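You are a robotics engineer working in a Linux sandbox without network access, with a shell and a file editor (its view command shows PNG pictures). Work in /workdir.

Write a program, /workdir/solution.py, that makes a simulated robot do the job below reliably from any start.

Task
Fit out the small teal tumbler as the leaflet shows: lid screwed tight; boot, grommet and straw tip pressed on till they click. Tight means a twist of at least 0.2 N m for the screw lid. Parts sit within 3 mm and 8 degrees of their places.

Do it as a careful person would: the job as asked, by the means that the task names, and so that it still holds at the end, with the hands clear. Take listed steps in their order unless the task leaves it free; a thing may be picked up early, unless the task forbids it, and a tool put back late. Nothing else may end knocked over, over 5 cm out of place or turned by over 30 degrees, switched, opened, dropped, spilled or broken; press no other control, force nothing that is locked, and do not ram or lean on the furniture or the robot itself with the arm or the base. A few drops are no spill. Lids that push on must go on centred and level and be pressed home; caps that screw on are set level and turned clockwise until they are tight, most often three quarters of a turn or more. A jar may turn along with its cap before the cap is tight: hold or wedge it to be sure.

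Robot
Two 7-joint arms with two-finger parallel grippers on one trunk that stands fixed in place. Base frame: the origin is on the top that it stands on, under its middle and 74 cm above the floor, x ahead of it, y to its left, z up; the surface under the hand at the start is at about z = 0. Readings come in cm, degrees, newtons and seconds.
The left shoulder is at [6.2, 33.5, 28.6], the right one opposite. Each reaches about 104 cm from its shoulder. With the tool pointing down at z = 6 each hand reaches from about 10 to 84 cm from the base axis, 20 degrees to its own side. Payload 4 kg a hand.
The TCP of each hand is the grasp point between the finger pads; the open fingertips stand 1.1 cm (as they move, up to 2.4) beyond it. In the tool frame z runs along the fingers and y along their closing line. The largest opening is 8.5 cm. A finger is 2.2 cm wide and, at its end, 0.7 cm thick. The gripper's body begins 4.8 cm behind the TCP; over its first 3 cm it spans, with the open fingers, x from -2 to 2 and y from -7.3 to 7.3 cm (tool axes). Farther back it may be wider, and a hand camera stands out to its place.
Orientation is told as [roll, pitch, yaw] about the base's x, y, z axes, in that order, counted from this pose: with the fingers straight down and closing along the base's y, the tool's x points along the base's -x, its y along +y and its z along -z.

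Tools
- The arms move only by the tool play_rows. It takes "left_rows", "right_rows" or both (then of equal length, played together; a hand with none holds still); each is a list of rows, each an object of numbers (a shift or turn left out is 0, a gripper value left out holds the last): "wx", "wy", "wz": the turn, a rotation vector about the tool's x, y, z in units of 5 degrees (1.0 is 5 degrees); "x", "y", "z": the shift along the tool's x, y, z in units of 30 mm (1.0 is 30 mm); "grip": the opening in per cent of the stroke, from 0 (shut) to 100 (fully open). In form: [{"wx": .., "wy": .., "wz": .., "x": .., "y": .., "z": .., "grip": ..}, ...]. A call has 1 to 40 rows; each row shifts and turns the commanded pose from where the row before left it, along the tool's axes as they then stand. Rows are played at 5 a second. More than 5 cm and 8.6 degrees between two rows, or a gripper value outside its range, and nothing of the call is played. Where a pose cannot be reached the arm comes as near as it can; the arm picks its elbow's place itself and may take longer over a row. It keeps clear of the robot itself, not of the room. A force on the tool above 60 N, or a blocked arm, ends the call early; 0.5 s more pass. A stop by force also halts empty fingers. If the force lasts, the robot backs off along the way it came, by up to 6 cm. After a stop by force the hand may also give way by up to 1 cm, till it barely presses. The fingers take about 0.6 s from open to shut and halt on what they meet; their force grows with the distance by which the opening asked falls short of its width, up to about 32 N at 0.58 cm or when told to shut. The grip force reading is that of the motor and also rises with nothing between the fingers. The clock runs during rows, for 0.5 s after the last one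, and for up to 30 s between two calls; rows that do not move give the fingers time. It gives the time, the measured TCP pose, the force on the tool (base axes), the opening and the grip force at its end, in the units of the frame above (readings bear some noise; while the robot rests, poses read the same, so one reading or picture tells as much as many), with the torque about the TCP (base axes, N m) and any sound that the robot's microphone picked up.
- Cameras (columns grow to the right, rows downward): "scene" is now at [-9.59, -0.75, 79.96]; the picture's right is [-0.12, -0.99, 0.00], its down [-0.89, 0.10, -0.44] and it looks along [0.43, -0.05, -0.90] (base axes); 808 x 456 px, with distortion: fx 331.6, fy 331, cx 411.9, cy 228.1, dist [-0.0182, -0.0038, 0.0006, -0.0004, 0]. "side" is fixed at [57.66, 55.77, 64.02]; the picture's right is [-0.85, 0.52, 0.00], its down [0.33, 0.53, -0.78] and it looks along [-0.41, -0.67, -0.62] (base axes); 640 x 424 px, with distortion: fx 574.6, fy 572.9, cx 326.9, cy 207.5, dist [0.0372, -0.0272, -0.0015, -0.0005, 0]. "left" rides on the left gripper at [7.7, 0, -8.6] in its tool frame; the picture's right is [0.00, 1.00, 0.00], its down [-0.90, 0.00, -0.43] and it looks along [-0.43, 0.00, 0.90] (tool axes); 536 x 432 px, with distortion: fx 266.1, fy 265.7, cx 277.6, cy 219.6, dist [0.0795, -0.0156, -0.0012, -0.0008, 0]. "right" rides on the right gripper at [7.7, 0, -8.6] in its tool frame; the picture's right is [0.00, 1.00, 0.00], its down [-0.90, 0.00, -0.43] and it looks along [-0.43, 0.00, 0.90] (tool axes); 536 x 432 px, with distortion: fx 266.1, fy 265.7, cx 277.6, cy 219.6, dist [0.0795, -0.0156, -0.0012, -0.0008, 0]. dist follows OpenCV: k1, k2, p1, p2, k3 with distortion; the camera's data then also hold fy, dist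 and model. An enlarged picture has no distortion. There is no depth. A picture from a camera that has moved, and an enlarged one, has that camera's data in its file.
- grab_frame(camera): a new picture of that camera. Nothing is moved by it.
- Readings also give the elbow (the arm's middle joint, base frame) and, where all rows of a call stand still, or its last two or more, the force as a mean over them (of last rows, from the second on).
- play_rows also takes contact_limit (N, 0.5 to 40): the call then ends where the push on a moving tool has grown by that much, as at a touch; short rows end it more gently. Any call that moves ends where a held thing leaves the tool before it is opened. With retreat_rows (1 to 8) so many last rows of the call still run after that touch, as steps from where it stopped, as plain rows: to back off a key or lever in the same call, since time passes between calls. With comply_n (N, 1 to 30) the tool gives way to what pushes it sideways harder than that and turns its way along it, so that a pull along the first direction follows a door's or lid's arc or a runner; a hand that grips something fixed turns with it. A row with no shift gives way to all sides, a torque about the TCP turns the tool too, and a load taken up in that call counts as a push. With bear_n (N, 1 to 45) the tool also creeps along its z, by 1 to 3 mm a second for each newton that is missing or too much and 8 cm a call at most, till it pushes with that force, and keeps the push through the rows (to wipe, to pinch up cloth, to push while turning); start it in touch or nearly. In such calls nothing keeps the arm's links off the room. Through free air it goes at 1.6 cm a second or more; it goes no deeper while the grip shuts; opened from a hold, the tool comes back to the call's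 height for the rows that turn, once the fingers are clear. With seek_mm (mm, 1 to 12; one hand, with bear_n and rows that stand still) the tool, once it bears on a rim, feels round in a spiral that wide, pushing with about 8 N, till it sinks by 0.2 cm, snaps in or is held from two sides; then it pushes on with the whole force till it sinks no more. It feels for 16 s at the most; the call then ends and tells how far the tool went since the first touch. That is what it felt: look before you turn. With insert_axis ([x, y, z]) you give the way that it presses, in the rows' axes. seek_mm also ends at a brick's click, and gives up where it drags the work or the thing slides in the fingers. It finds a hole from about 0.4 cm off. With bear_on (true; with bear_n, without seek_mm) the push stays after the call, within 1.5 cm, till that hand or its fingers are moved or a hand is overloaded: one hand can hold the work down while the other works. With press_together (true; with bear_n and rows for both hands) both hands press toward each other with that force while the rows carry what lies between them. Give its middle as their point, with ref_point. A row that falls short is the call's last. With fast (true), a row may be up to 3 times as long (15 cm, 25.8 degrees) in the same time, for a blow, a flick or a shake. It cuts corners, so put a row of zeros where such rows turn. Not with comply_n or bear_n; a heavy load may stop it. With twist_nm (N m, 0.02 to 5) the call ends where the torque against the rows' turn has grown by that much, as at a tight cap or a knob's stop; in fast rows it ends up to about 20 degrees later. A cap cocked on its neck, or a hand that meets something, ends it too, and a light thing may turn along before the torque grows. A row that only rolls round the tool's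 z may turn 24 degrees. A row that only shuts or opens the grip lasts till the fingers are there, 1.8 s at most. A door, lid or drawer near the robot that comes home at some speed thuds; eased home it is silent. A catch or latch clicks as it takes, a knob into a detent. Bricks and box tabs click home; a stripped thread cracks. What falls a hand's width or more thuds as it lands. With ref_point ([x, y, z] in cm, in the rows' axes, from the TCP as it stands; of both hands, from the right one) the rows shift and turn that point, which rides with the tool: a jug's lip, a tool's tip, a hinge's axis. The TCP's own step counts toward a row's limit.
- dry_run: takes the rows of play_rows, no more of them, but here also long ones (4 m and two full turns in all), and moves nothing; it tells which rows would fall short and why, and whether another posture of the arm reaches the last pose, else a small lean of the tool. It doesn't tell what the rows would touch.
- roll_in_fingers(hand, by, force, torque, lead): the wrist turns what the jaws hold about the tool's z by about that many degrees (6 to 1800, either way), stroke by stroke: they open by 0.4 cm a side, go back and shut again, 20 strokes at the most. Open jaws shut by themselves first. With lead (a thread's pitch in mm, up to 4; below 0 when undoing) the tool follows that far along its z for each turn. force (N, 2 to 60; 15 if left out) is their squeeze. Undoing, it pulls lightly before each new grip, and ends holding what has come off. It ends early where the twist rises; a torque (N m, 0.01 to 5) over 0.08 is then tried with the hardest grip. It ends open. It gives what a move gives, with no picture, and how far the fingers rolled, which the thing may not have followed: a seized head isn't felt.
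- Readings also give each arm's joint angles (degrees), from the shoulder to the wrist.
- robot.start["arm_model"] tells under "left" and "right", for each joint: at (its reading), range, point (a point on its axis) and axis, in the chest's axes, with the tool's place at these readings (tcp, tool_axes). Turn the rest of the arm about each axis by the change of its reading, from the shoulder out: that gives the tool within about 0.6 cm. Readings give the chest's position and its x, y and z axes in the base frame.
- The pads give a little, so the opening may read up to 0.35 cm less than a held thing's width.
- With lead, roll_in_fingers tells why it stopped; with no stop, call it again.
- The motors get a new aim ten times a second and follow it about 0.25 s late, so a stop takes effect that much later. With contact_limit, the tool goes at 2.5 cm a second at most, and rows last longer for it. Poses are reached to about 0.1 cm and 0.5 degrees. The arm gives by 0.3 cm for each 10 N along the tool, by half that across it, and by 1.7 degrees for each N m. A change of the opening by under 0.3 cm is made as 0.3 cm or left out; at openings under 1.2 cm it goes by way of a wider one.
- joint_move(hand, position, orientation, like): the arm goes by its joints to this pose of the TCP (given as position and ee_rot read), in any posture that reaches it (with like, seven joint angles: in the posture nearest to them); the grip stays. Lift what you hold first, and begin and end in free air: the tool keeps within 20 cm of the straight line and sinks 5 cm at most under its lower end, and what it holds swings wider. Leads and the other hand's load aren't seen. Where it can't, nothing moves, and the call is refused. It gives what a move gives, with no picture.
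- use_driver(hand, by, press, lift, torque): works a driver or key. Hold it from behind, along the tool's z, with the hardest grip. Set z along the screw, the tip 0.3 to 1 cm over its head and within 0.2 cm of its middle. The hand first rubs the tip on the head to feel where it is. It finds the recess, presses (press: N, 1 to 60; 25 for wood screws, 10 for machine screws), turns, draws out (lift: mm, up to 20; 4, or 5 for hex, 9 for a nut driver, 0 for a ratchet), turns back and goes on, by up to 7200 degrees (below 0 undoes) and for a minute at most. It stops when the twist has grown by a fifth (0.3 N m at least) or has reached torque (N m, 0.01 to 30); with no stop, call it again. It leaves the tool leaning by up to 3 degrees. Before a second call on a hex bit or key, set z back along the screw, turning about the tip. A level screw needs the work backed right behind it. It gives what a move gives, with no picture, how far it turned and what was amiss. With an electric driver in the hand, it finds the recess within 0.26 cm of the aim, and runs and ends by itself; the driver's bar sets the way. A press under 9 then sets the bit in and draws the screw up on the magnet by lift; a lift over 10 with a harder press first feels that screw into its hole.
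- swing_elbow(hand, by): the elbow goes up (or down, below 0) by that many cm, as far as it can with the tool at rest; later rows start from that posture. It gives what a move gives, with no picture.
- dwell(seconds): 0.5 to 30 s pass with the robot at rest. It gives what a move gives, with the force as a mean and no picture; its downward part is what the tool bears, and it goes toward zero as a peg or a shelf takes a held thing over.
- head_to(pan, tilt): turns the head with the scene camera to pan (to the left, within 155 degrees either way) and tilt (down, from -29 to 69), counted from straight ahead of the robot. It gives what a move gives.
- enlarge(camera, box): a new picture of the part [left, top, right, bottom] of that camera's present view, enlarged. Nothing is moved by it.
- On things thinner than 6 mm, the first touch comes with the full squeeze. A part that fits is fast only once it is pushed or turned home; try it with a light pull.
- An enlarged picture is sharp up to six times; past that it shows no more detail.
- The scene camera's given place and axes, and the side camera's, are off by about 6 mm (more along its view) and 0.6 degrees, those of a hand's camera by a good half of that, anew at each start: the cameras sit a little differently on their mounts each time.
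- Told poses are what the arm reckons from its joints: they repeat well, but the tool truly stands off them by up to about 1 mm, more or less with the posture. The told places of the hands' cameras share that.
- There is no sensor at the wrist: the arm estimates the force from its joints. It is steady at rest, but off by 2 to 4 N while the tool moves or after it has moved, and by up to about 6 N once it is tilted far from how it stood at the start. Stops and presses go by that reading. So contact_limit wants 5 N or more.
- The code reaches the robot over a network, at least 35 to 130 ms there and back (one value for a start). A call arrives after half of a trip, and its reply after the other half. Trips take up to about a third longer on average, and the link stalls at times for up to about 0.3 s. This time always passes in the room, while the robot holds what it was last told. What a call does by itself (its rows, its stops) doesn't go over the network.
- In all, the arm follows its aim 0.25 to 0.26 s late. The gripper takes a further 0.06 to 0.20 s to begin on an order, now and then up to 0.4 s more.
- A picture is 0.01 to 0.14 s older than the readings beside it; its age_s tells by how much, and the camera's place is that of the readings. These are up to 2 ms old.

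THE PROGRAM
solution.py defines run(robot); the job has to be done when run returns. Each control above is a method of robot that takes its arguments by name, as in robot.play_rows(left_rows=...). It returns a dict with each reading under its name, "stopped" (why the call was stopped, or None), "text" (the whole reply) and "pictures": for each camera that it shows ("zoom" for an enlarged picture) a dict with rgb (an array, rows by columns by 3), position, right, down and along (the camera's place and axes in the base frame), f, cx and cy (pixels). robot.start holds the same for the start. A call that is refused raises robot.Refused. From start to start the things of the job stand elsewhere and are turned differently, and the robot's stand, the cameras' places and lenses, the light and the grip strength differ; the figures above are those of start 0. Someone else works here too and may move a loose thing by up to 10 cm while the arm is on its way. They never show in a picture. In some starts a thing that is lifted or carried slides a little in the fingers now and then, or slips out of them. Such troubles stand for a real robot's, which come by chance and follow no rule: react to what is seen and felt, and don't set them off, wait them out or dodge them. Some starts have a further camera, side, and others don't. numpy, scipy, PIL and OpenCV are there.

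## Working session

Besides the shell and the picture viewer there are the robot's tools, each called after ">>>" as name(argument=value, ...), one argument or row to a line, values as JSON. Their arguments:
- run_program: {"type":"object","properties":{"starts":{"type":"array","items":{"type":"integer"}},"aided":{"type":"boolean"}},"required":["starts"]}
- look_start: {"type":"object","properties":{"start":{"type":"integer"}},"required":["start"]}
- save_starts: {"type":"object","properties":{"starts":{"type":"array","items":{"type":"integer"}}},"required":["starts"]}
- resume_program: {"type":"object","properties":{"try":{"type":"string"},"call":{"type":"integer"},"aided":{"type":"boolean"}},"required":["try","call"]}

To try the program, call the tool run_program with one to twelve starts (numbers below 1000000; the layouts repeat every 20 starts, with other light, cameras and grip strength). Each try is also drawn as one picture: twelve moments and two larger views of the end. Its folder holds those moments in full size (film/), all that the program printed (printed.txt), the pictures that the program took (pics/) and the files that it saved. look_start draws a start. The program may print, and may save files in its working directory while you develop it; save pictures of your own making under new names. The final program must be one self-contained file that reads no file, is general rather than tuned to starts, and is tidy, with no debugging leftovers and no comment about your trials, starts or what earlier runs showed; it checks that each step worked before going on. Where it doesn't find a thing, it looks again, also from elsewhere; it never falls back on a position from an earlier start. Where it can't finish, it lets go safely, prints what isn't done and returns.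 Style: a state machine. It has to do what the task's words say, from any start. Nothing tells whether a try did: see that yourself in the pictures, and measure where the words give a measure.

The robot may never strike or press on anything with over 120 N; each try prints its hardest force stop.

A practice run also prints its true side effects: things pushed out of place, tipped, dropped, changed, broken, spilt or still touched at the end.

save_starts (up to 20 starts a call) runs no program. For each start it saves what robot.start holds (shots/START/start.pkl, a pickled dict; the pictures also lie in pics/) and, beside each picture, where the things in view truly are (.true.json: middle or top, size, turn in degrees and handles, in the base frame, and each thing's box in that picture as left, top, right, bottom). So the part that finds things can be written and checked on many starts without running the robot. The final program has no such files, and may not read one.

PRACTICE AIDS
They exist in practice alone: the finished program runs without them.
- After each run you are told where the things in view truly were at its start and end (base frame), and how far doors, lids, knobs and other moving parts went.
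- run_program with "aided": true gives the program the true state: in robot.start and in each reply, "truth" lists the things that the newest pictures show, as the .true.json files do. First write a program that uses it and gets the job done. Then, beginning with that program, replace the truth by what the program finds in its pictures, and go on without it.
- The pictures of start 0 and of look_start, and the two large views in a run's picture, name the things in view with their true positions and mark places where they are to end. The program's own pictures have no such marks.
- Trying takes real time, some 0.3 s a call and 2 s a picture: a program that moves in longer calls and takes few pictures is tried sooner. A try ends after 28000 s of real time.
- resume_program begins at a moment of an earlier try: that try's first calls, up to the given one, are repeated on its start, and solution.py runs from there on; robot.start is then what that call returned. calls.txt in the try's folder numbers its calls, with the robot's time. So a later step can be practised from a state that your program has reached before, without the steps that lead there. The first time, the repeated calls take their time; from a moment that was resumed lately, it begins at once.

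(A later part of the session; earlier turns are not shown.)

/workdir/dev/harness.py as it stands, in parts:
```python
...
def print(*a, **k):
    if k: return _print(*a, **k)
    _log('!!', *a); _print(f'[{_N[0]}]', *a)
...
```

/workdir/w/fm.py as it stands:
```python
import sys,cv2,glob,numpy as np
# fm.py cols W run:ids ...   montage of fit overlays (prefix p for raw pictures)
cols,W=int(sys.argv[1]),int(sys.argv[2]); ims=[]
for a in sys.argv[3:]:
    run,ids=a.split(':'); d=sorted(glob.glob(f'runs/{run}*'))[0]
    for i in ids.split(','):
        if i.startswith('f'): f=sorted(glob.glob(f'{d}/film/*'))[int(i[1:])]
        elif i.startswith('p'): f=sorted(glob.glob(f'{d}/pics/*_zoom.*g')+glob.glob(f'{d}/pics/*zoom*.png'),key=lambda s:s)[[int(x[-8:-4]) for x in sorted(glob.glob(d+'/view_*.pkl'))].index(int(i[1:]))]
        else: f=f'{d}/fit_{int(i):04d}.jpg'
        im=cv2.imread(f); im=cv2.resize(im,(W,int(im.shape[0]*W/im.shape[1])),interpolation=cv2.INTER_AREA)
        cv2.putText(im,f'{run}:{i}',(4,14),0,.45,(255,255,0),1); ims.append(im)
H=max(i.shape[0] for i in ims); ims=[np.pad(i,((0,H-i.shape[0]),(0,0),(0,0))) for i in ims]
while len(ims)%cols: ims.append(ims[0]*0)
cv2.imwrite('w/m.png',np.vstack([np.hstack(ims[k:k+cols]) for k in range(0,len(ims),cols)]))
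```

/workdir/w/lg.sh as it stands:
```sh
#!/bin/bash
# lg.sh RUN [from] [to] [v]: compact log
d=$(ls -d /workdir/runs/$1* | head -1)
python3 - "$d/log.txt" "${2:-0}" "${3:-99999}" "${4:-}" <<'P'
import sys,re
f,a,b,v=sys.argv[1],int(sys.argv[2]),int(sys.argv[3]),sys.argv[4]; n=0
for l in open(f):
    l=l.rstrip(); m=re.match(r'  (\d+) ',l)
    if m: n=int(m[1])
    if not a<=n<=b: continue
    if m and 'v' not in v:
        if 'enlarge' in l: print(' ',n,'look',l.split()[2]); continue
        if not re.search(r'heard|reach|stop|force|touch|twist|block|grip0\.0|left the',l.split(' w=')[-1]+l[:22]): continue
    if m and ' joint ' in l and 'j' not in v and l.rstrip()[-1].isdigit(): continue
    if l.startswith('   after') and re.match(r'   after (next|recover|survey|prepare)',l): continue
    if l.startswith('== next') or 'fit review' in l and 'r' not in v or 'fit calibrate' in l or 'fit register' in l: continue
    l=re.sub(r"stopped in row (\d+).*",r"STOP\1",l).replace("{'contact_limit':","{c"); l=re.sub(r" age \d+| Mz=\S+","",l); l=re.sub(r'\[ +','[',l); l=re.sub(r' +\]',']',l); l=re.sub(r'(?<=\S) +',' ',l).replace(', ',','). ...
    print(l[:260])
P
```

>>> run_program(
  starts=[101,103,104,105,108,111,115,116],
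  aided=true,
)

```text
start 101: the program ran to its end; ended at 705 s after 481 calls; force stops 0; side effects: none; picture: runs/022_start101/film.png
truly, at the start (base frame, cm): silicone boot middle [25.3, 5.5, 1.3], turned -111.0 degrees; ring handle middle [24.3, 23.9, 5.9], turned -94.0 degrees; seal ring middle [25.5, 33.8, 2.9], turned -94.0 degrees; drinking straw middle [29.7, -18.2, 9.1], turned -106.0 degrees; daisy topper middle [20.4, -10.9, 3.2], turned -106.0 degrees; small teal tumbler middle [38.4, 32.6, 4.6], turned -98.0 degrees; screw lid middle [28.3, -9.7, 2.8], turned -141.0 degrees; straw grommet middle [21.9, -5.6, 2.0], turned -106.0 degrees; straw tip middle [18.9, -16.2, 3.9], turned -106.0 degrees; tumbler leaflet middle [54.2, 3.2, 13.3], turned -92.0 degrees; cup parts board middle [30.5, 27.1, 4.6], turned -94.0 degrees; lid parts board middle [26.2, -12.5, 1.7], turned -106.0 degrees; mica tub middle [61.5, -57.0, 3.5], turned -74.0 degrees
truly, at the end (base frame, cm): silicone boot middle [25.5, 5.6, 1.3], turned -160.0 degrees; ring handle middle [24.1, 5.2, 8.4], turned -167.0 degrees; seal ring middle [25.5, 5.5, 12.9], turned -97.0 degrees; drinking straw middle [25.5, 5.5, 10.1], turned -155.0 degrees; daisy topper middle [25.5, 5.6, 15.3], turned -107.0 degrees; small teal tumbler middle [25.5, 5.6, 6.8], turned 26.0 degrees; screw lid middle [25.5, 5.6, 12.8], turned 65.0 degrees; straw grommet middle [25.5, 5.6, 14.0], turned -135.0 degrees; straw tip middle [25.5, 5.7, 19.3], turned -110.0 degrees
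[129] handle: it does not go in
[481] The tumbler is fitted out.
cpu 58

start 103: the program ran to its end; ended at 677 s after 439 calls; force stops 0; side effects: none; picture: runs/022_start103/film.png
truly, at the start (base frame, cm): silicone boot middle [18.8, -4.2, 1.3], turned -89.0 degrees; ring handle middle [20.4, 12.2, 5.9], turned -86.0 degrees; seal ring middle [20.2, 22.1, 2.9], turned -86.0 degrees; drinking straw middle [28.6, -28.1, 9.1], turned -106.0 degrees; daisy topper middle [19.2, -20.8, 3.2], turned -106.0 degrees; small teal tumbler middle [35.3, 10.7, 4.6], turned -6.0 degrees; screw lid middle [36.0, -15.6, 2.2], turned -9.0 degrees; straw grommet middle [20.7, -15.5, 2.0], turned -106.0 degrees; straw tip middle [17.7, -26.1, 3.9], turned -106.0 degrees; tumbler leaflet middle [51.0, -2.0, 13.3], turned -92.0 degrees; cup parts board middle [26.1, 16.3, 4.6], turned -86.0 degrees; mica tub middle [56.5, -67.0, 3.5], turned -74.0 degrees; lid parts board middle [25.0, -22.5, 1.7], turned -106.0 degrees
truly, at the end (base frame, cm): silicone boot middle [19.1, -3.7, 1.3], turned -135.0 degrees; ring handle middle [17.7, -4.0, 8.4], turned -167.0 degrees; seal ring middle [19.1, -3.7, 12.9], turned -71.0 degrees; drinking straw middle [19.1, -3.9, 10.1], turned -18.0 degrees; daisy topper middle [19.1, -3.8, 15.3], turned -108.0 degrees; small teal tumbler middle [19.1, -3.7, 6.8], turned 179.0 degrees; screw lid middle [19.1, -3.7, 12.8], turned -65.0 degrees; straw grommet middle [19.1, -3.7, 14.0], turned -150.0 degrees; straw tip middle [19.1, -3.6, 19.4], turned -75.0 degrees
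[439] The tumbler is fitted out.
cpu 53

start 104: the program ran to its end; ended at 766 s after 414 calls; force stops 0; side effects: none; picture: runs/022_start104/film.png
truly, at the start (base frame, cm): silicone boot middle [24.0, -10.7, 1.3], turned -70.0 degrees; ring handle middle [23.5, 5.2, 5.9], turned -87.0 degrees; seal ring middle [23.5, 15.1, 2.9], turned -87.0 degrees; drinking straw middle [34.9, -33.9, 9.1], turned -85.0 degrees; daisy topper middle [23.6, -30.3, 3.2], turned -85.0 degrees; small teal tumbler middle [32.6, 11.7, 4.6], turned -78.0 degrees; screw lid middle [31.8, -19.8, 2.4], turned 68.0 degrees; straw grommet middle [25.7, -19.9, 0.8], turned -159.0 degrees; straw tip middle [24.0, -35.8, 3.9], turned -85.0 degrees; tumbler leaflet middle [53.2, -10.2, 13.3], turned -91.0 degrees; mica tub middle [61.5, -72.0, 3.5], turned -75.0 degrees; cup parts board middle [29.3, 9.1, 4.6], turned -87.0 degrees; lid parts board middle [29.5, -29.8, 1.7], turned -85.0 degrees
truly, at the end (base frame, cm): silicone boot middle [23.8, -10.9, 1.3], turned -128.0 degrees; ring handle middle [22.3, -10.9, 8.4], turned -177.0 degrees; seal ring middle [23.7, -10.8, 12.9], turned -155.0 degrees; drinking straw middle [34.9, -33.9, 9.1], turned -85.0 degrees; daisy topper middle [23.6, -30.3, 3.2], turned -85.0 degrees; small teal tumbler middle [23.8, -10.9, 6.8], turned -87.0 degrees; screw lid middle [23.8, -10.9, 12.8], turned -167.0 degrees; straw grommet middle [25.7, -19.9, 0.8], turned -159.0 degrees; straw tip middle [24.0, -35.8, 3.9], turned -85.0 degrees
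[254] grommet: no hand can take it
[268] grommet: no hand can take it
[284] grommet: no hand can take it
[302] grommet: no hand can take it
[320] grommet: no hand can take it
[336] grommet: no hand can take it
[351] grommet: no hand can take it
[369] grommet: no hand can take it
[388] grommet: no hand can take it
[407] grommet: no hand can take it
[414] Not done: grommet, straw, daisy, tip
cpu 153

start 105: the program ran to its end; ended at 472 s after 264 calls; force stops 0; side effects: none; picture: runs/022_start105/film.png
truly, at the start (base frame, cm): silicone boot middle [23.6, -3.1, 1.3], turned -78.0 degrees; ring handle middle [22.9, 13.4, 5.9], turned -89.0 degrees; seal ring middle [23.1, 23.3, 2.9], turned -89.0 degrees; drinking straw middle [32.5, -26.0, 9.1], turned -98.0 degrees; daisy topper middle [22.2, -20.0, 3.2], turned -98.0 degrees; small teal tumbler middle [32.0, 22.1, 4.6], turned -40.0 degrees; screw lid middle [34.2, -13.4, 2.8], turned 58.0 degrees; straw grommet middle [23.0, -14.5, 2.0], turned -98.0 degrees; straw tip middle [21.4, -25.4, 3.9], turned -98.0 degrees; tumbler leaflet middle [53.7, -3.3, 13.3], turned -85.0 degrees; mica tub middle [61.5, -62.0, 3.5], turned -74.0 degrees; lid parts board middle [28.2, -20.8, 1.7], turned -98.0 degrees; cup parts board middle [28.8, 17.2, 4.6], turned -89.0 degrees
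truly, at the end (base frame, cm): silicone boot middle [23.7, -3.1, 1.3], turned -77.0 degrees; ring handle middle [32.7, -2.3, 0.7], turned -21.0 degrees; seal ring middle [23.2, 23.8, 2.9], turned -89.0 degrees; drinking straw middle [32.5, -26.0, 9.1], turned -98.0 degrees; daisy topper middle [22.2, -20.0, 3.2], turned -98.0 degrees; small teal tumbler middle [23.7, -3.1, 6.8], turned -135.0 degrees; screw lid middle [34.2, -13.4, 2.8], turned 58.0 degrees; straw grommet middle [23.0, -14.5, 2.0], turned -98.0 degrees; straw tip middle [21.4, -25.4, 3.9], turned -98.0 degrees
[103] handle: the handle is not seen in the fingers
[120] handle: the handle is not seen in the fingers
[138] handle: the handle is not seen in the fingers
[155] handle: the handle is not seen in the fingers
[170] handle: the handle is not seen in the fingers
[185] handle: the handle is not seen in the fingers
[202] handle: the handle is not seen in the fingers
[220] handle: the handle is not seen in the fingers
[237] handle: the handle is not seen in the fingers
[253] handle: the handle is not seen in the fingers
[264] Not done: handle, seal, lid, grommet, straw, daisy, tip
cpu 73

start 108: the program ran to its end; ended at 869 s after 471 calls; force stops 0; side effects: none; picture: runs/022_start108/film.png
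truly, at the start (base frame, cm): silicone boot middle [22.8, 0.7, 1.3], turned -91.0 degrees; ring handle middle [22.0, 18.0, 5.9], turned -97.0 degrees; seal ring middle [23.7, 27.8, 2.9], turned -97.0 degrees; drinking straw middle [31.3, -25.0, 9.1], turned -95.0 degrees; daisy topper middle [20.7, -19.6, 3.2], turned -95.0 degrees; small teal tumbler middle [37.3, 25.8, 4.6], turned -107.0 degrees; screw lid middle [33.7, -20.4, 2.8], turned 173.0 degrees; straw grommet middle [22.6, -9.8, 1.0], turned -62.0 degrees; straw tip middle [20.2, -25.1, 3.9], turned -95.0 degrees; tumbler leaflet middle [53.1, -4.5, 13.3], turned -88.0 degrees; cup parts board middle [28.4, 20.9, 4.6], turned -97.0 degrees; lid parts board middle [26.7, -20.1, 1.7], turned -95.0 degrees; mica tub middle [61.5, -62.0, 3.5], turned -74.0 degrees
truly, at the end (base frame, cm): silicone boot middle [22.8, 0.7, 1.3], turned -135.0 degrees; ring handle middle [21.5, 0.3, 8.4], turned -162.0 degrees; seal ring middle [22.8, 0.7, 12.9], turned -96.0 degrees; drinking straw middle [31.3, -25.0, 9.1], turned -95.0 degrees; daisy topper middle [20.7, -19.6, 3.2], turned -95.0 degrees; small teal tumbler middle [22.8, 0.7, 6.8], turned 16.0 degrees; screw lid middle [22.8, 0.7, 12.8], turned 24.0 degrees; straw grommet middle [22.6, -9.8, 1.0], turned -62.0 degrees; straw tip middle [20.2, -25.1, 3.9], turned -95.0 degrees
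[146] seal: it is not seen in its place
[148] seal: it is not seen in its place
[319] grommet: no hand can take it
[337] grommet: no hand can take it
[354] grommet: no hand can take it
[370] grommet: no hand can take it
[385] grommet: no hand can take it
[401] grommet: no hand can take it
[418] grommet: no hand can take it
[435] grommet: no hand can take it
[451] grommet: no hand can take it
[466] grommet: no hand can take it
[471] Not done: grommet, straw, daisy, tip
cpu 174

start 111: the program ran to its end; ended at 545 s after 257 calls; force stops 0; side effects: none; picture: runs/022_start111/film.png
truly, at the start (base frame, cm): silicone boot middle [23.2, -6.4, 1.3], turned -63.0 degrees; ring handle middle [24.9, 8.0, 5.9], turned -79.0 degrees; seal ring middle [23.6, 17.8, 2.9], turned -79.0 degrees; drinking straw middle [30.2, -31.5, 9.1], turned -100.0 degrees; daisy topper middle [20.1, -25.3, 3.2], turned -100.0 degrees; small teal tumbler middle [36.8, 21.1, 4.6], turned -108.0 degrees; screw lid middle [33.9, -19.6, 2.8], turned -175.0 degrees; straw grommet middle [24.1, -15.6, 0.9], turned -32.0 degrees; straw tip middle [19.2, -30.7, 3.9], turned -100.0 degrees; tumbler leaflet middle [56.6, -5.5, 13.3], turned -91.0 degrees; mica tub middle [61.5, -67.0, 3.5], turned -74.0 degrees; cup parts board middle [30.2, 12.7, 4.6], turned -79.0 degrees; purple t-shirt middle [10.1, -74.0, 2.8], its own corners (two of the hem, then the upper outer ends) [[8.3, -80.3, 0.2], [17.0, -77.4, 0.2], [19.7, -74.4, 0.1], [1.9, -78.4, 0.1]], the middle of its top edge [12.2, -64.0, 0.2], 20% lying open; lid parts board middle [26.1, -26.3, 1.7], turned -100.0 degrees
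truly, at the end (base frame, cm): silicone boot middle [23.3, -6.4, 1.3], turned -62.0 degrees; ring handle middle [13.4, -0.7, 3.3], turned 23.0 degrees; seal ring middle [23.6, 17.8, 2.9], turned -79.0 degrees; drinking straw middle [30.2, -31.5, 9.1], turned -100.0 degrees; daisy topper middle [20.1, -25.3, 3.2], turned -100.0 degrees; small teal tumbler middle [23.3, -6.4, 6.8], turned -75.0 degrees; screw lid middle [33.9, -19.6, 2.8], turned -175.0 degrees; straw grommet middle [24.1, -15.6, 0.9], turned -32.0 degrees; straw tip middle [19.2, -30.7, 3.9], turned -100.0 degrees
[99] handle: it slipped out of the fingers
[115] handle: no hand can take it
[132] handle: no hand can take it
[151] handle: no hand can take it
[168] handle: no hand can take it
[185] handle: no hand can take it
[202] handle: no hand can take it
[218] handle: no hand can take it
[235] handle: no hand can take it
[251] handle: no hand can take it
[257] Not done: handle, seal, lid, grommet, straw, daisy, tip
cpu 206

start 115: the program ran to its end; ended at 1077 s after 534 calls; force stops 0; side effects: none; picture: runs/022_start115/film.png
truly, at the start (base frame, cm): silicone boot middle [23.5, 1.7, 1.3], turned -112.0 degrees; ring handle middle [26.7, 14.2, 5.9], turned -82.0 degrees; seal ring middle [25.8, 24.1, 2.9], turned -82.0 degrees; drinking straw middle [33.8, -23.5, 9.1], turned -94.0 degrees; daisy topper middle [23.2, -18.2, 3.2], turned -94.0 degrees; small teal tumbler middle [36.1, 19.7, 4.6], turned 91.0 degrees; screw lid middle [36.2, -11.9, 2.8], turned 176.0 degrees; straw grommet middle [22.9, -5.7, 0.8], turned 177.0 degrees; straw tip middle [22.8, -23.7, 3.9], turned -94.0 degrees; tumbler leaflet middle [56.0, -0.6, 13.3], turned -89.0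 degrees; cup parts board middle [32.1, 18.7, 4.6], turned -82.0 degrees; lid parts board middle [29.2, -18.6, 1.7], turned -94.0 degrees; mica tub middle [61.5, -62.0, 3.5], turned -74.0 degrees
truly, at the end (base frame, cm): silicone boot middle [23.3, 1.6, 1.3], turned -158.0 degrees; ring handle middle [22.0, 1.2, 8.4], turned -165.0 degrees; seal ring middle [23.4, 1.6, 12.9], turned -178.0 degrees; drinking straw middle [33.8, -23.5, 9.1], turned -94.0 degrees; daisy topper middle [23.2, -18.2, 3.2], turned -94.0 degrees; small teal tumbler middle [23.3, 1.6, 6.8], turned 43.0 degrees; screw lid middle [23.3, 1.6, 12.8], turned 39.0 degrees; straw grommet middle [34.1, -5.8, 0.8], turned -17.0 degrees; straw tip middle [22.8, -23.7, 3.9], turned -94.0 degrees
[143] seal: it is not seen in its place
[145] seal: it is not seen in its place
[218] lid: it has moved
[344] grommet: it has moved
[361] grommet: it is not where it was seen
[377] grommet: it is not where it was seen
[394] grommet: it is not where it was seen
[411] grommet: it is not where it was seen
[428] grommet: it is not where it was seen
[445] grommet: it is not where it was seen
[463] grommet: it is not where it was seen
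[480] grommet: no hand can take it
[521] grommet: joint_move was refused: it found no way there; nothing moved
[533] Not done: grommet, straw, daisy, tip
cpu 244

start 116: the program ran to its end; ended at 724 s after 486 calls; force stops 0; side effects: none; picture: runs/022_start116/film.png
truly, at the start (base frame, cm): silicone boot middle [25.0, -3.6, 1.3], turned -81.0 degrees; ring handle middle [22.5, 20.0, 5.9], turned -117.0 degrees; seal ring middle [27.4, 28.6, 2.9], turned -117.0 degrees; drinking straw middle [33.2, -23.3, 9.1], turned -89.0 degrees; daisy topper middle [22.2, -19.0, 3.2], turned -89.0 degrees; small teal tumbler middle [33.3, 14.3, 4.6], turned -22.0 degrees; screw lid middle [34.2, -11.9, 2.8], turned 17.0 degrees; straw grommet middle [22.1, -13.5, 2.0], turned -89.0 degrees; straw tip middle [22.3, -24.5, 3.9], turned -89.0 degrees; tumbler leaflet middle [56.4, -4.3, 13.3], turned -92.0 degrees; lid parts board middle [28.2, -18.9, 1.7], turned -89.0 degrees; mica tub middle [61.5, -62.0, 3.5], turned -74.0 degrees; cup parts board middle [29.5, 20.6, 4.6], turned -117.0 degrees
truly, at the end (base frame, cm): silicone boot middle [24.8, -3.7, 1.3], turned -127.0 degrees; ring handle middle [23.4, -3.3, 8.4], turned 163.0 degrees; seal ring middle [24.8, -3.7, 12.9], turned -102.0 degrees; drinking straw middle [24.8, -3.7, 10.1], turned -44.0 degrees; daisy topper middle [24.8, -3.7, 15.3], turned -78.0 degrees; small teal tumbler middle [24.8, -3.7, 6.8], turned 14.0 degrees; screw lid middle [24.8, -3.7, 12.8], turned -57.0 degrees; straw grommet middle [24.8, -3.7, 14.0], turned -133.0 degrees; straw tip middle [24.8, -3.7, 19.3], turned -59.0 degrees
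[135] handle: it does not go in
[152] handle: the handle is not seen in the fingers
[486] The tumbler is fitted out.
cpu 63
```

```bash
cd /workdir; w/lg.sh 022_start105 84 104; echo; w/lg.sh 022_start111 84 100 v; echo;  w/lg.sh 022_start101 86 100
```

```text
  85 look left
     fit see_cup score 0.93 shown 0.44 step [0.14 -0. -0.] [0. -0. -0.]
     fit <genexpr>:tumbler score 0.66 shown 0.94 step [-0.01 -0.02 0.21] [0.43 -0.38 -0.33]
     fit <genexpr>:tumbler score 0.66 shown 0.96 step [0.01 0.1 0.15] [1.36 -0.45 -0.]
   after check cpu 0.4: tumbler at [23.5 -3.22 6.75] err [-0.2 -0.12 -0.05] tilt 0.0/0
== inspect handle [85]
  90 look left
     look_for 0.66 handle at [23.5 13.9 6.04] err [0.6 0.5 0.14] tilt 0.2/0
     fit settled:handle score 0.52 shown 0.58 step [0.05 0.19 0.] [-0. -0. -2.13]
     fit settled:handle score 0.13 shown 0.98 step [-0.1 0.21 -0.] [-0. 0. 0.53]
   after inspect cpu 5.0: handle at [23.5 13.9 6.04] err [0.6 0.5 0.14] tilt 0.2/0
== pick handle [90]
  93 look left
     fit pick:handle score 0.72 shown 0.83 step [0.05 0.06 -0.01] [0. 0.01 0.55]
  96 l grip0.0 t=161.3 p=[22.55,14.78,10.33] r=[-0.4,0.1,-12.2] F=[-1.1,-1.8,8.7] w=6.13 T[23.0,14.1,6.0]/17 T[23.7,-3.1,6.8]/0
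   after pick cpu 0.3: handle at [23.49 13.98 10.05] err [0.49 -0.32 0.25] tilt 0.2/18
== line_up handle [97]
  103 look left
     fit <genexpr> score 0.22 shown 0.97 step [-0.13 -0.18 0.] [-1.07 0.48 0.88]
     fit <genexpr> score 0.32 shown 0.99 step [0.14 0.09 -0.31] [-12.7 2.99 -5.02]
   after line_up cpu 0.3: handle at [23.17 -4.53 15.01] err [-0.03 -0.63 0.21] tilt 0.3/18
!! handle: the handle is not seen in the fingers
== recover handle [103]
== survey handle [104]

  84 l n2 t=140.6 p=[23.36,-6.65,13.66] r=[-0.3,0.4,104.9] F=[-2.0,1.6,18.2] w=5.15 T[23.3,-6.4,6.7]/0 heard: snap
  85 l grip7.4 t=142.0 p=[23.35,-6.64,13.68] r=[-0.3,0.3,104.9] F=[-2.5,0.3,-1.0] w=7.42 T[23.3,-6.4,6.8]/0
  86 l n5 t=143.6 p=[23.27,-6.48,16.77] r=[-0.3,0.3,104.9] F=[-0.4,2.0,-3.1] w=7.42 T[23.3,-6.4,6.8]/0
   after insert cpu 0.0: tumbler at [23.21 -6.37 6.75] err [-0.09 0.03 -0.05] tilt 0.0/0
== check tumbler [86]
  88 enlarge left [185,147,364,291]
     fit see_cup score 0.92 shown 0.47 step [0.05 0.01 0.] [0. 0. 0.]
     fit <genexpr>:tumbler score 0.77 shown 0.94 step [0.03 -0.04 0.26] [0.93 0.43 -0.46]
     fit <genexpr>:tumbler score 0.72 shown 0.97 step [0.02 0.09 0.2] [1.98 0.43 -0.]
   after check cpu 0.5: tumbler at [23.26 -6.36 6.75] err [-0.04 0.04 -0.05] tilt 0.0/0
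== inspect handle [88]
  91 l grip8.5 t=150.3 p=[26.58,7.93,15.92] r=[-0.1,0.2,90.1] F=[-1.1,1.8,-0.1] w=8.5 T[24.9,8.0,5.9]/0 T[23.3,-6.4,6.8]/0
  92 enlarge left [97,21,460,314]
     look_for 0.68 handle at [25.14 10.66 6.11] err [0.24 2.66 0.21] tilt 0.1/0
     fit settled:handle score 0.48 shown 0.44 step [-0.31 -0.08 -0.] [0. 0. 2.52]
     fit settled:handle score 0.13 shown 0.83 step [-0.38 -0.08 -0.] [-0. -0. -1.43]
   after inspect cpu 5.7: handle at [25.14 10.66 6.11] err [0.24 2.66 0.21] tilt 0.1/0
== pick handle [92]
  93 l grip7.7 t=157.0 p=[26.58,7.92,15.92] r=[-0.1,0.2,90.1] F=[-1.1,1.8,-0.1] w=7.67 T[24.9,8.0,5.9]/0 T[23.3,-6.4,6.8]/0
  95 enlarge left [176,179,380,343]
     fit pick:handle score 0.76 shown 0.84 step [-0.04 0.04 0.] [-0. 0. 0.95]
  96 l n2 t=159.4 p=[24.67,9.37,12.39] r=[0.1,-0.1,72.0] F=[-0.9,1.2,-0.9] w=7.67 T[24.9,8.0,5.9]/0 T[23.3,-6.4,6.8]/0
  97 l n6 t=161.2 p=[24.71,9.35,10.19] r=[0.1,-0.1,72.0] F=[-1.3,1.2,-0.8] w=7.67 T[24.9,8.0,5.9]/0 T[23.3,-6.4,6.8]/0 {c 7}
  98 l grip0.0 t=162.7 p=[24.71,9.35,10.2] r=[0.1,-0.2,72.0] F=[-1.1,1.2,-0.7] w=6.26 T[25.0,8.0,5.9]/0 T[23.3,-6.4,6.8]/0
  99 l n10 t=164.9 p=[24.66,9.41,14.18] r=[0.0,-0.1,72.0] F=[-1.0,2.3,-1.5] w=2.02 T[16.4,-0.9,4.5]/151 T[23.3,-6.4,6.8]/0 {c 15} STOP10
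   after pick cpu 0.3: handle at [25.06 10.76 10.1] err [8.66 11.66 5.6] tilt 0.1/151
!! handle: it slipped out of the fingers
== recover handle [99]
  100 l grip3.8 t=166.1 p=[24.68,9.39,14.17] r=[-0.1,-0.1,72.0] F=[-2.0,2.1,-0.6] w=3.82 T[13.4,-0.7,3.3]/180 T[23.3,-6.4,6.8]/0

  87 look right
     fit see_cup score 0.87 shown 0.38 step [-0.03 -0.08 -0.] [-0. 0. -0.]
     fit <genexpr>:tumbler score 0.77 shown 0.94 step [0.02 0.05 0.31] [-1.1 0.47 0.41]
     fit <genexpr>:tumbler score 0.68 shown 0.98 step [-0.13 -0.07 0.21] [-1.59 2. -0.01]
   after check cpu 0.4: tumbler at [25.37 5.42 6.75] err [0.07 0.02 -0.05] tilt 0.0/0
== inspect handle [87]
  90 look right
     look_for 0.75 handle at [24.38 24.02 6.12] err [0.08 0.12 0.22] tilt 0.4/0
     fit settled:handle score 0.50 shown 0.54 step [-0.04 -0.19 0.] [-0. -0. 0.38]
     fit settled:handle score 0.11 shown 0.99 step [0.03 0.22 -0.] [-0. 0. -0.44]
   after inspect cpu 5.7: handle at [24.38 24.02 6.12] err [0.08 0.12 0.22] tilt 0.4/0
== pick handle [90]
  93 look right
     fit pick:handle score 0.80 shown 0.86 step [-0.02 0.07 -0.] [0. 0. 0.11]
  96 r grip0.0 t=157.6 p=[24.52,25.48,10.24] r=[-0.4,-0.2,-124.1] F=[0.1,0.0,0.8] w=6.27 T[24.3,23.8,5.9]/0 T[25.3,5.4,6.8]/0
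   after pick cpu 0.3: handle at [24.34 24.02 10.09] err [0.04 0.22 0.19] tilt 0.4/0
== line_up handle [97]
```

```bash
cd /workdir; python3 w/fm.py 3 530 022_start105:90,93,103 022_start111:92,95 022_start101:93,103,105 022_start116:152; w/lg.sh 022_start101 100 130
```

```text
  101 look right
     fit <genexpr> score 0.73 shown 1.00 step [-0.01 0.05 0.01] [-0.23 0.95 0.53]
     fit <genexpr> score 0.75 shown 1.00 step [-0.05 0.05 0.07] [-0.45 0.04 0.31]
     fit see_cup score 0.66 shown 0.55 step [-0.07 -0.05 -0.] [0. -0.01 -0.03]
     held handle at [24.74 4.21 14.95] err [0.24 0.21 0.15] tilt 1.1/0 | top tumbler at [25.31 5.37 6.75] err [0.01 -0.03 -0.05] tilt 0.0/0
  103 look right
     fit <genexpr> score 0.64 shown 1.00 step [-0.01 -0. 0.] [-0.1 0.04 0.04]
     fit <genexpr> score 0.65 shown 1.00 step [-0.03 -0.01 0.03] [-0.12 -0.17 -0.04]
     fit see_cup score 0.58 shown 0.36 step [-0.07 -0.01 0.] [0. 0. -0.]
     held handle at [24.66 4.2 11.68] err [0.26 0.2 0.18] tilt 1.1/0 | top tumbler at [25.24 5.36 6.75] err [-0.06 -0.04 -0.05] tilt 0.0/0
   after line_up cpu 0.5: handle at [24.66 4.2 11.68] err [0.26 0.2 0.18] tilt 1.1/0
== insert handle [103]
  107 r n9 t=171.4 p=[25.33,5.48,14.18] r=[0.1,0.1,-149.7] F=[0.7,-0.9,0.9] w=6.27 T[25.2,4.5,9.7]/18 T[25.3,5.4,6.8]/0 {c 6.0} STOP9
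  108 r n4 t=172.7 p=[25.35,5.51,14.18] r=[0.1,0.1,-149.7] F=[0.4,-0.6,1.3] w=6.27 T[25.3,4.5,9.7]/18 T[25.3,5.4,6.8]/0 {c 6.0} STOP3
  112 r n9 t=177.8 p=[25.37,5.55,14.18] r=[0.1,0.1,-149.7] F=[0.3,-1.2,0.8] w=6.27 T[25.3,4.5,9.7]/18 T[25.3,5.5,6.8]/0 {c 6.0} STOP9
  113 r n4 t=179.0 p=[25.38,5.57,14.19] r=[0.1,0.1,-149.7] F=[0.2,-1.2,0.3] w=6.27 T[25.3,4.5,9.7]/18 T[25.3,5.5,6.8]/0 {c 6.0} STOP3
  117 r n9 t=184.1 p=[25.23,5.42,14.25] r=[0.0,0.2,-149.7] F=[0.3,-0.4,1.1] w=6.27 T[25.3,4.5,9.7]/21 T[25.3,5.4,6.8]/0 {c 6.0} STOP8
  118 r n5 t=185.5 p=[25.21,5.39,14.25] r=[-0.1,0.5,-149.7] F=[-0.3,-0.1,0.0] w=6.27 T[25.3,4.5,9.7]/21 T[25.3,5.4,6.8]/0 {c 6.0} STOP4
  122 r n9 t=190.0 p=[25.3,5.33,14.55] r=[-0.2,-0.5,-149.6] F=[-0.3,1.5,1.3] w=6.27 T[25.3,4.4,10.0]/20 T[25.4,5.4,6.8]/0 {c 6.0} STOP6
  123 r n6 t=191.3 p=[25.38,5.31,14.27] r=[0.0,-0.3,-149.6] F=[-0.5,0.2,1.3] w=6.27 T[25.4,4.4,9.7]/21 T[25.4,5.3,6.8]/1 {c 6.0} STOP4
  124 r n5 t=192.6 p=[25.37,5.39,14.23] r=[0.1,-0.4,-149.6] F=[0.3,-1.1,1.4] w=6.27 T[25.4,4.4,9.7]/21 T[25.4,5.4,6.8]/0 {c 6.0} STOP4
  128 r n9 t=197.6 p=[25.29,5.5,14.22] r=[0.0,0.2,-150.1] F=[1.3,-0.9,0.7] w=6.27 T[25.3,4.6,9.7]/21 T[25.4,5.5,6.8]/0 {c 6.0} STOP8
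  129 r n4 t=198.8 p=[25.25,5.54,14.23] r=[0.0,0.2,-150.1] F=[0.7,-2.4,1.1] w=6.27 T[25.3,4.6,9.7]/21 T[25.3,5.5,6.8]/0 {c 6.0} STOP3
   after insert cpu 0.1: handle at [24.58 4.32 10.07] err [-0.72 -0.28 0.37] tilt 1.4/21
!! handle: it does not go in
== recover handle [129][ WARN:0@0.034] global loadsave.cpp:275 findDecoder imread_('runs/022_start101/fit_0105.jpg'): can't open/read file: check file path/integrity
Traceback (most recent call last):
  File "/workdir/w/fm.py", line 10, in <module>
    im=cv2.imread(f); im=cv2.resize(im,(W,int(im.shape[0]*W/im.shape[1])),interpolation=cv2.INTER_AREA)
                                              ^^^^^^^^
AttributeError: 'NoneType' object has no attribute 'shape'
```

View /workdir/w/m.png

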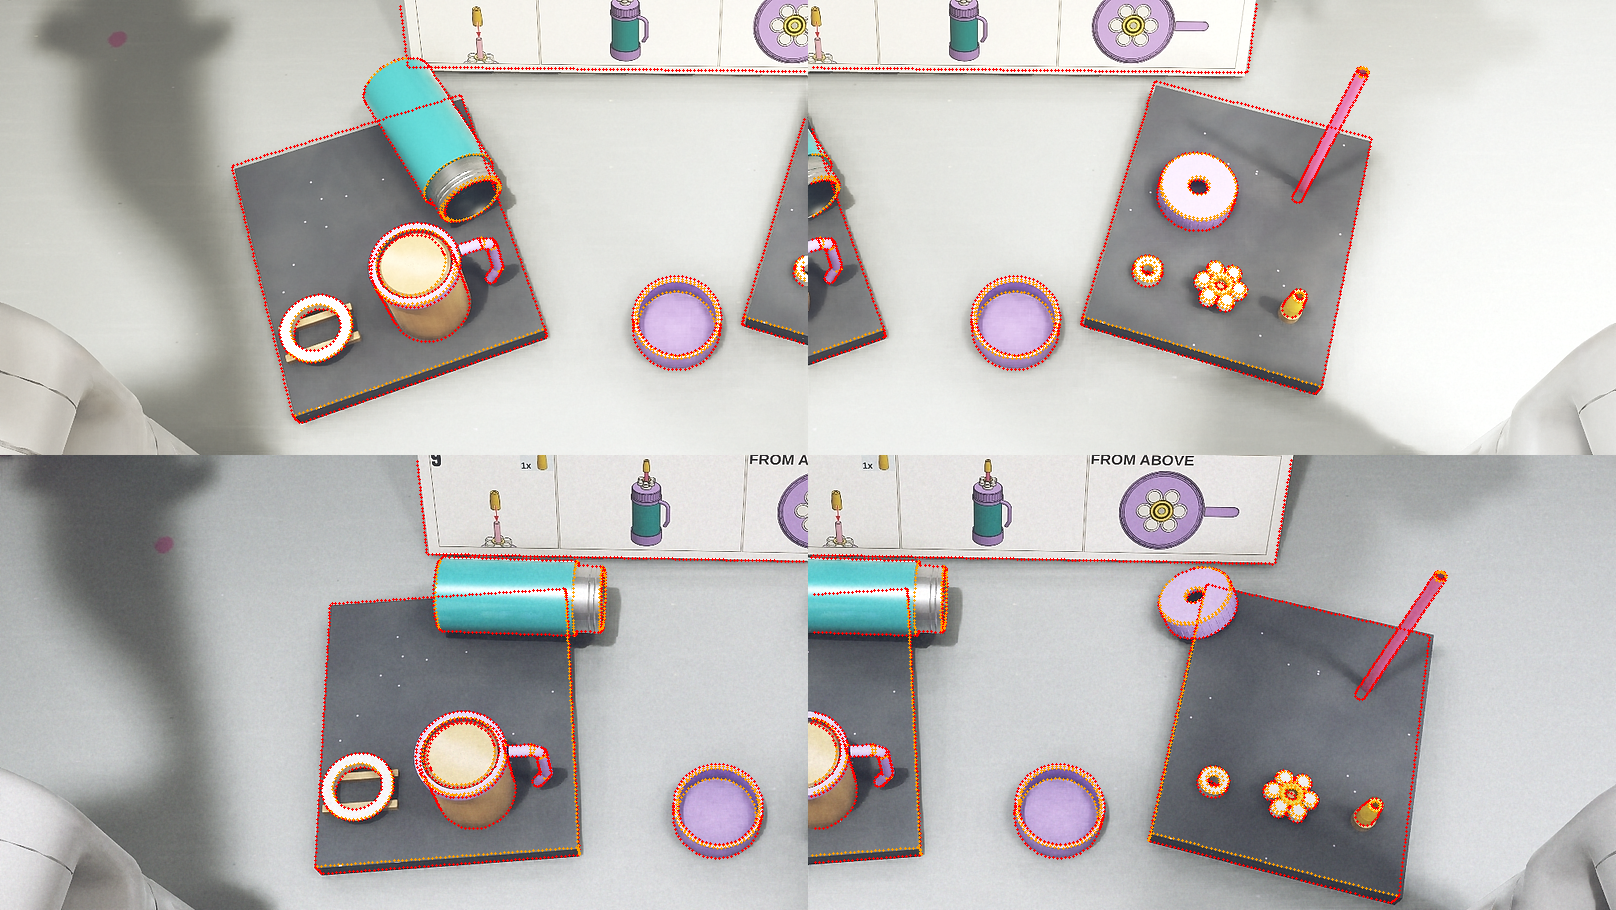

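```bash
cd /workdir; python3 w/fm.py 3 530 022_start105:90,93,103 022_start111:92,95 022_start101:93,101,103 022_start116:152
```

```text
(no output)
```

View /workdir/w/m.png

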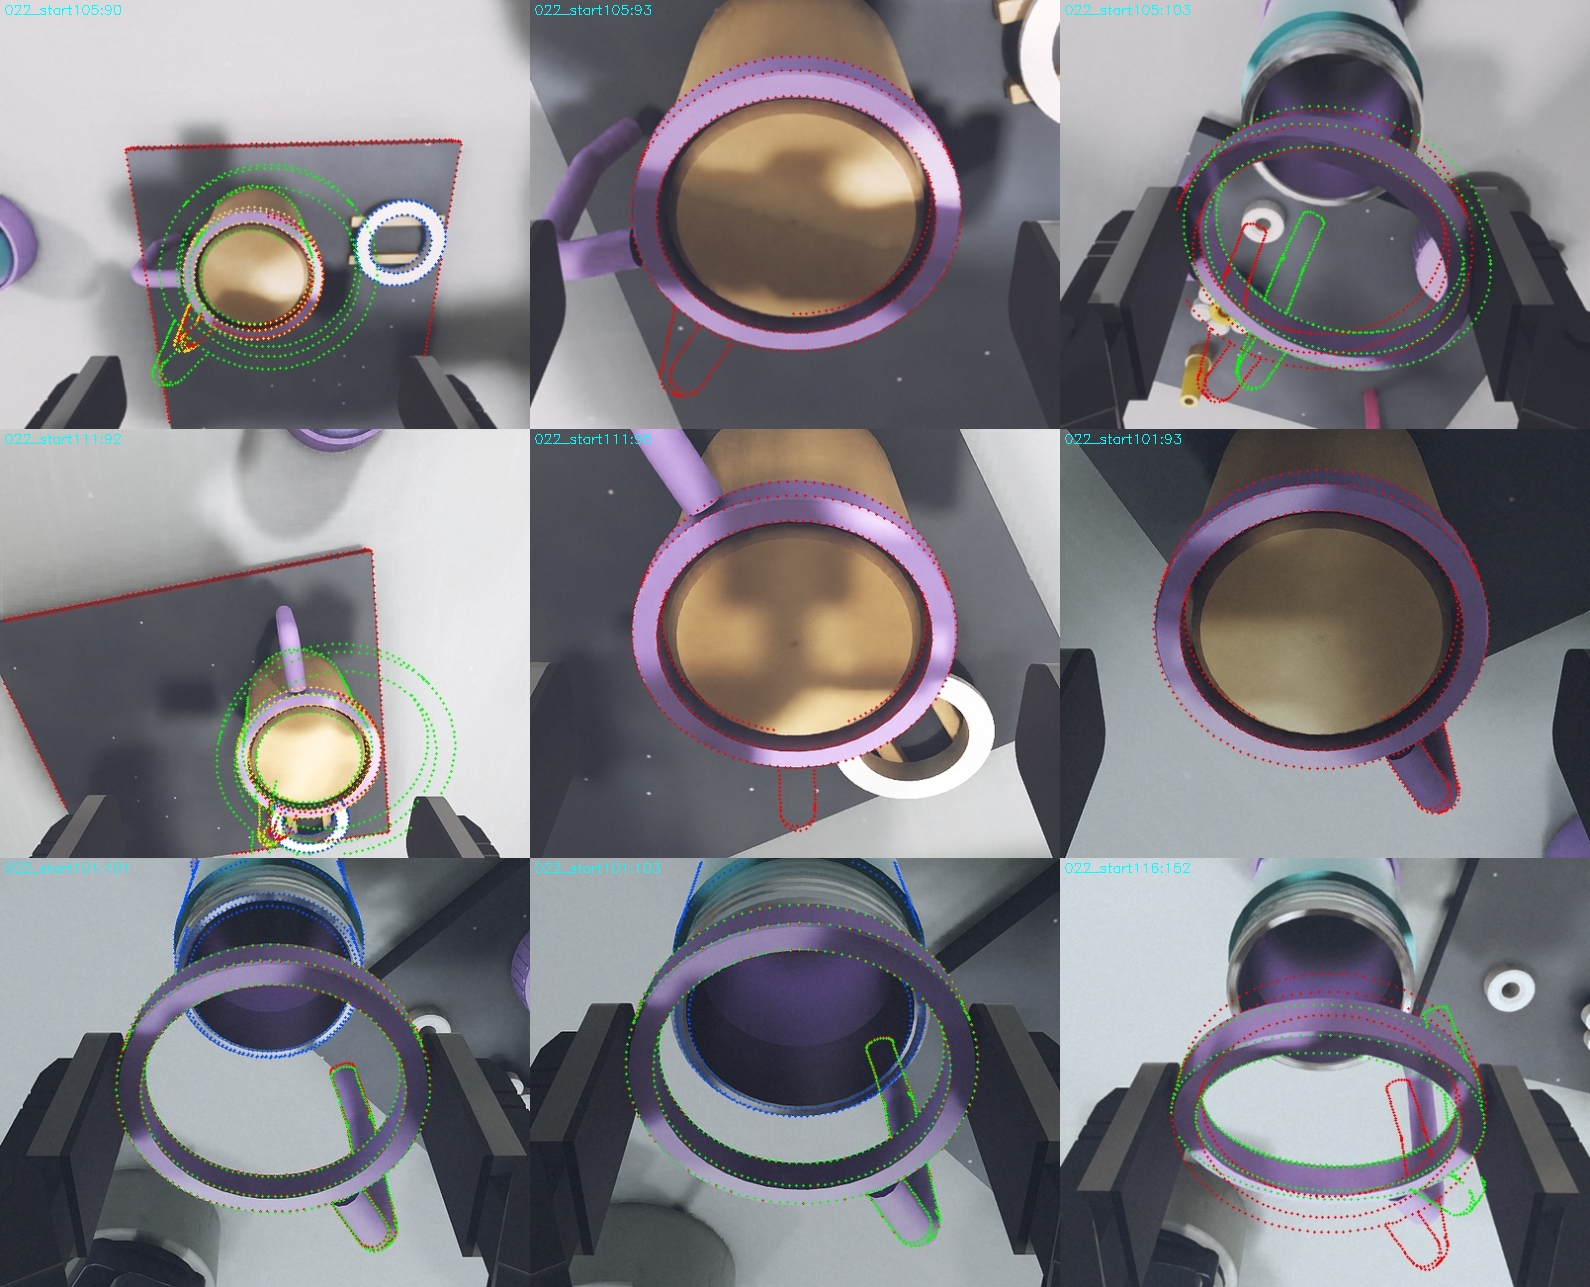

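```bash
cd /workdir; cat > w/stat.py <<'E'
import sys,glob,re,collections
for d in sorted(sum((glob.glob(f'/workdir/runs/{a}*') for a in sys.argv[1:]),[])):
    L=open(d+'/log.txt').read(); out=[]
    st=[(m[1],m[2],int(m[3]),m.start()) for m in re.finditer(r'^== (\w+) (\w+) \[(\d+)\]',L,re.M)]
    for a,b in zip(st,st[1:]):
        seg=L[a[3]:b[3]]
        if a[0]=='insert': out.append(f"{a[1][:3]}:{b[2]-a[2]}/{seg.count('stopped in')}")
        if a[0] in('press','straighten','lay_down'): out.append(a[0][:3].upper())
    print(d.split('/')[-1],' '.join(out))
E
python3 w/stat.py 021 022; w/lg.sh 022_start108 128 150; python3 w/fm.py 3 530 022_start108:$(grep -B3 -m1 "after line_up.*seal" runs/022_start108/log.txt | grep -o "^  [0-9]* enl" | tr -dc 0-9)146,148 022_start115:143 2>&1 | tail -1
```

```text
021_start0 tum:16/2 han:9/2 sea:8/3 lid:9/3 gro:14/2 str:9/2 dai:9/2 tip:13/2 STR
021_start1 tum:18/2 han:9/2 sea:8/3 lid:8/2 gro:15/2 str:11/3
021_start2 tum:19/2 han:9/2 sea:7/2 lid:8/2 gro:17/2 str:14/4 STR STR dai:9/2 tip:13/2 STR STR
021_start3 tum:16/2 han:9/2 sea:7/2 lid:8/2
022_start101 tum:17/2 han:26/11 han:9/2 sea:7/2 lid:8/2 gro:13/2 str:14/4 dai:9/2 tip:13/2 STR STR STR
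022_start103 tum:18/2 han:14/4 sea:7/2 lid:8/2 gro:14/2 str:14/4 dai:9/2 tip:12/2 STR STR
022_start104 tum:18/2 han:9/2 sea:7/2 lid:15/5
022_start105 tum:17/2 LAY
022_start108 tum:16/2 han:9/2 sea:7/2 sea:7/2 lid:8/2
022_start111 tum:17/2
022_start115 tum:16/2 han:9/2 sea:7/2 sea:7/2 lid:8/2 LAY
022_start116 tum:16/2 han:28/11 han:9/2 sea:7/2 lid:8/2 gro:14/2 str:14/4 STR dai:9/2 tip:14/2 STR
  129 r grip0.0 t=213.5 p=[25.55,26.72,5.28] r=[0.0,0.0,-124.0] F=[0.0,-1.3,-0.6] w=1.12 T[23.7,27.8,3.1]/4 T[22.8,0.6,6.8]/0
   after pick cpu 0.2: seal at [23.85 27.81 6.91] err [0.15 0.01 -0.19] tilt 0.0/4
== line_up seal [130]
  135 look right
     fit <genexpr> score 0.79 shown 0.65 step [-0. 0.09 -0.] [3.53 -1.33 -0.18]
     fit <genexpr> score 0.79 shown 0.65 step [-0. 0.1 -0.01] [3.66 -1.28 0.07]
     fit see_cup score 0.67 shown 0.63 step [-0.02 0.13 -0.] [-0. 0.02 0.45]
     held seal at [23.02 0.65 18.15] err [0.12 0.05 -0.05] tilt 3.7/4 | top handle at [22.22 -0.41 8.51] err [0.12 0.29 0.11] tilt 0.0/0
  137 look right
     fit <genexpr> score 0.72 shown 0.65 step [0.02 0.04 -0.] [0.37 -0.23 -0.06]
     fit <genexpr> score 0.71 shown 0.65 step [0.03 0.05 -0.03] [0.26 0.03 0.13]
     fit see_cup score 0.62 shown 0.48 step [0.01 -0. -0.] [-0. 0.02 0.01]
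     held seal at [22.89 0.78 14.72] err [0.09 0.08 -0.08] tilt 0.6/0 | top handle at [22.23 -0.41 8.51] err [0.13 0.29 0.11] tilt 0.0/0
   after line_up cpu 0.4: seal at [22.89 0.78 14.72] err [0.09 0.08 -0.08] tilt 0.6/0
== insert seal [137]
  141 r n9 t=229.6 p=[24.61,1.17,15.25] r=[3.8,1.7,-75.1] F=[0.3,0.4,0.2] w=1.07 T[22.8,0.7,12.9]/0 T[22.8,0.6,6.8]/0 {c 6.0} STOP9
  142 r n3 t=230.8 p=[24.62,1.17,15.25] r=[3.8,1.7,-75.1] F=[-0.5,0.3,1.0] w=1.07 T[22.8,0.7,12.9]/0 T[22.8,0.6,6.8]/0 {c 6.0} STOP3
   after insert cpu 0.0: seal at [22.91 0.78 12.93] err [0.81 0.28 -3.97] tilt 0.0/1
== check seal [144]
  146 look right
     fit see_cup score 0.57 shown 0.69 step [0. 0.08 0.] [-0. 0.01 1.15]
     fit <genexpr>:seal score 0.44 shown 0.81 step [0.01 0. -0.66] [0.07 0.11 0.08]
     fit <genexpr>:seal score 0.44 shown 0.83 step [-0.06 0.02 -0.61] [9.33 -7.87 0.08]
!! seal: it is not seen in its place
   after check cpu 0.4: seal at [22.91 0.86 12.93] err [2.41 1.56 -3.27] tilt 0.0/4
== check seal [146]
  148 look right
     fit see_cup score 0.52 shown 0.67 step [-0.04 -0.11 -0.] [-0.02 -0.01 -1.25]
     fit <genexpr>:seal score 0.40 shown 0.92 step [-0.01 0.05 -0.26] [-0.34 -0.26 -0.12]
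     fit <genexpr>:seal score 0.35 shown 0.93 step [-0.07 0.2 -0.31] [-9.32 -3.2 -0.01]
!! seal: it is not seen in its place
   after check cpu 0.4: seal: none
== survey seal [148]
```

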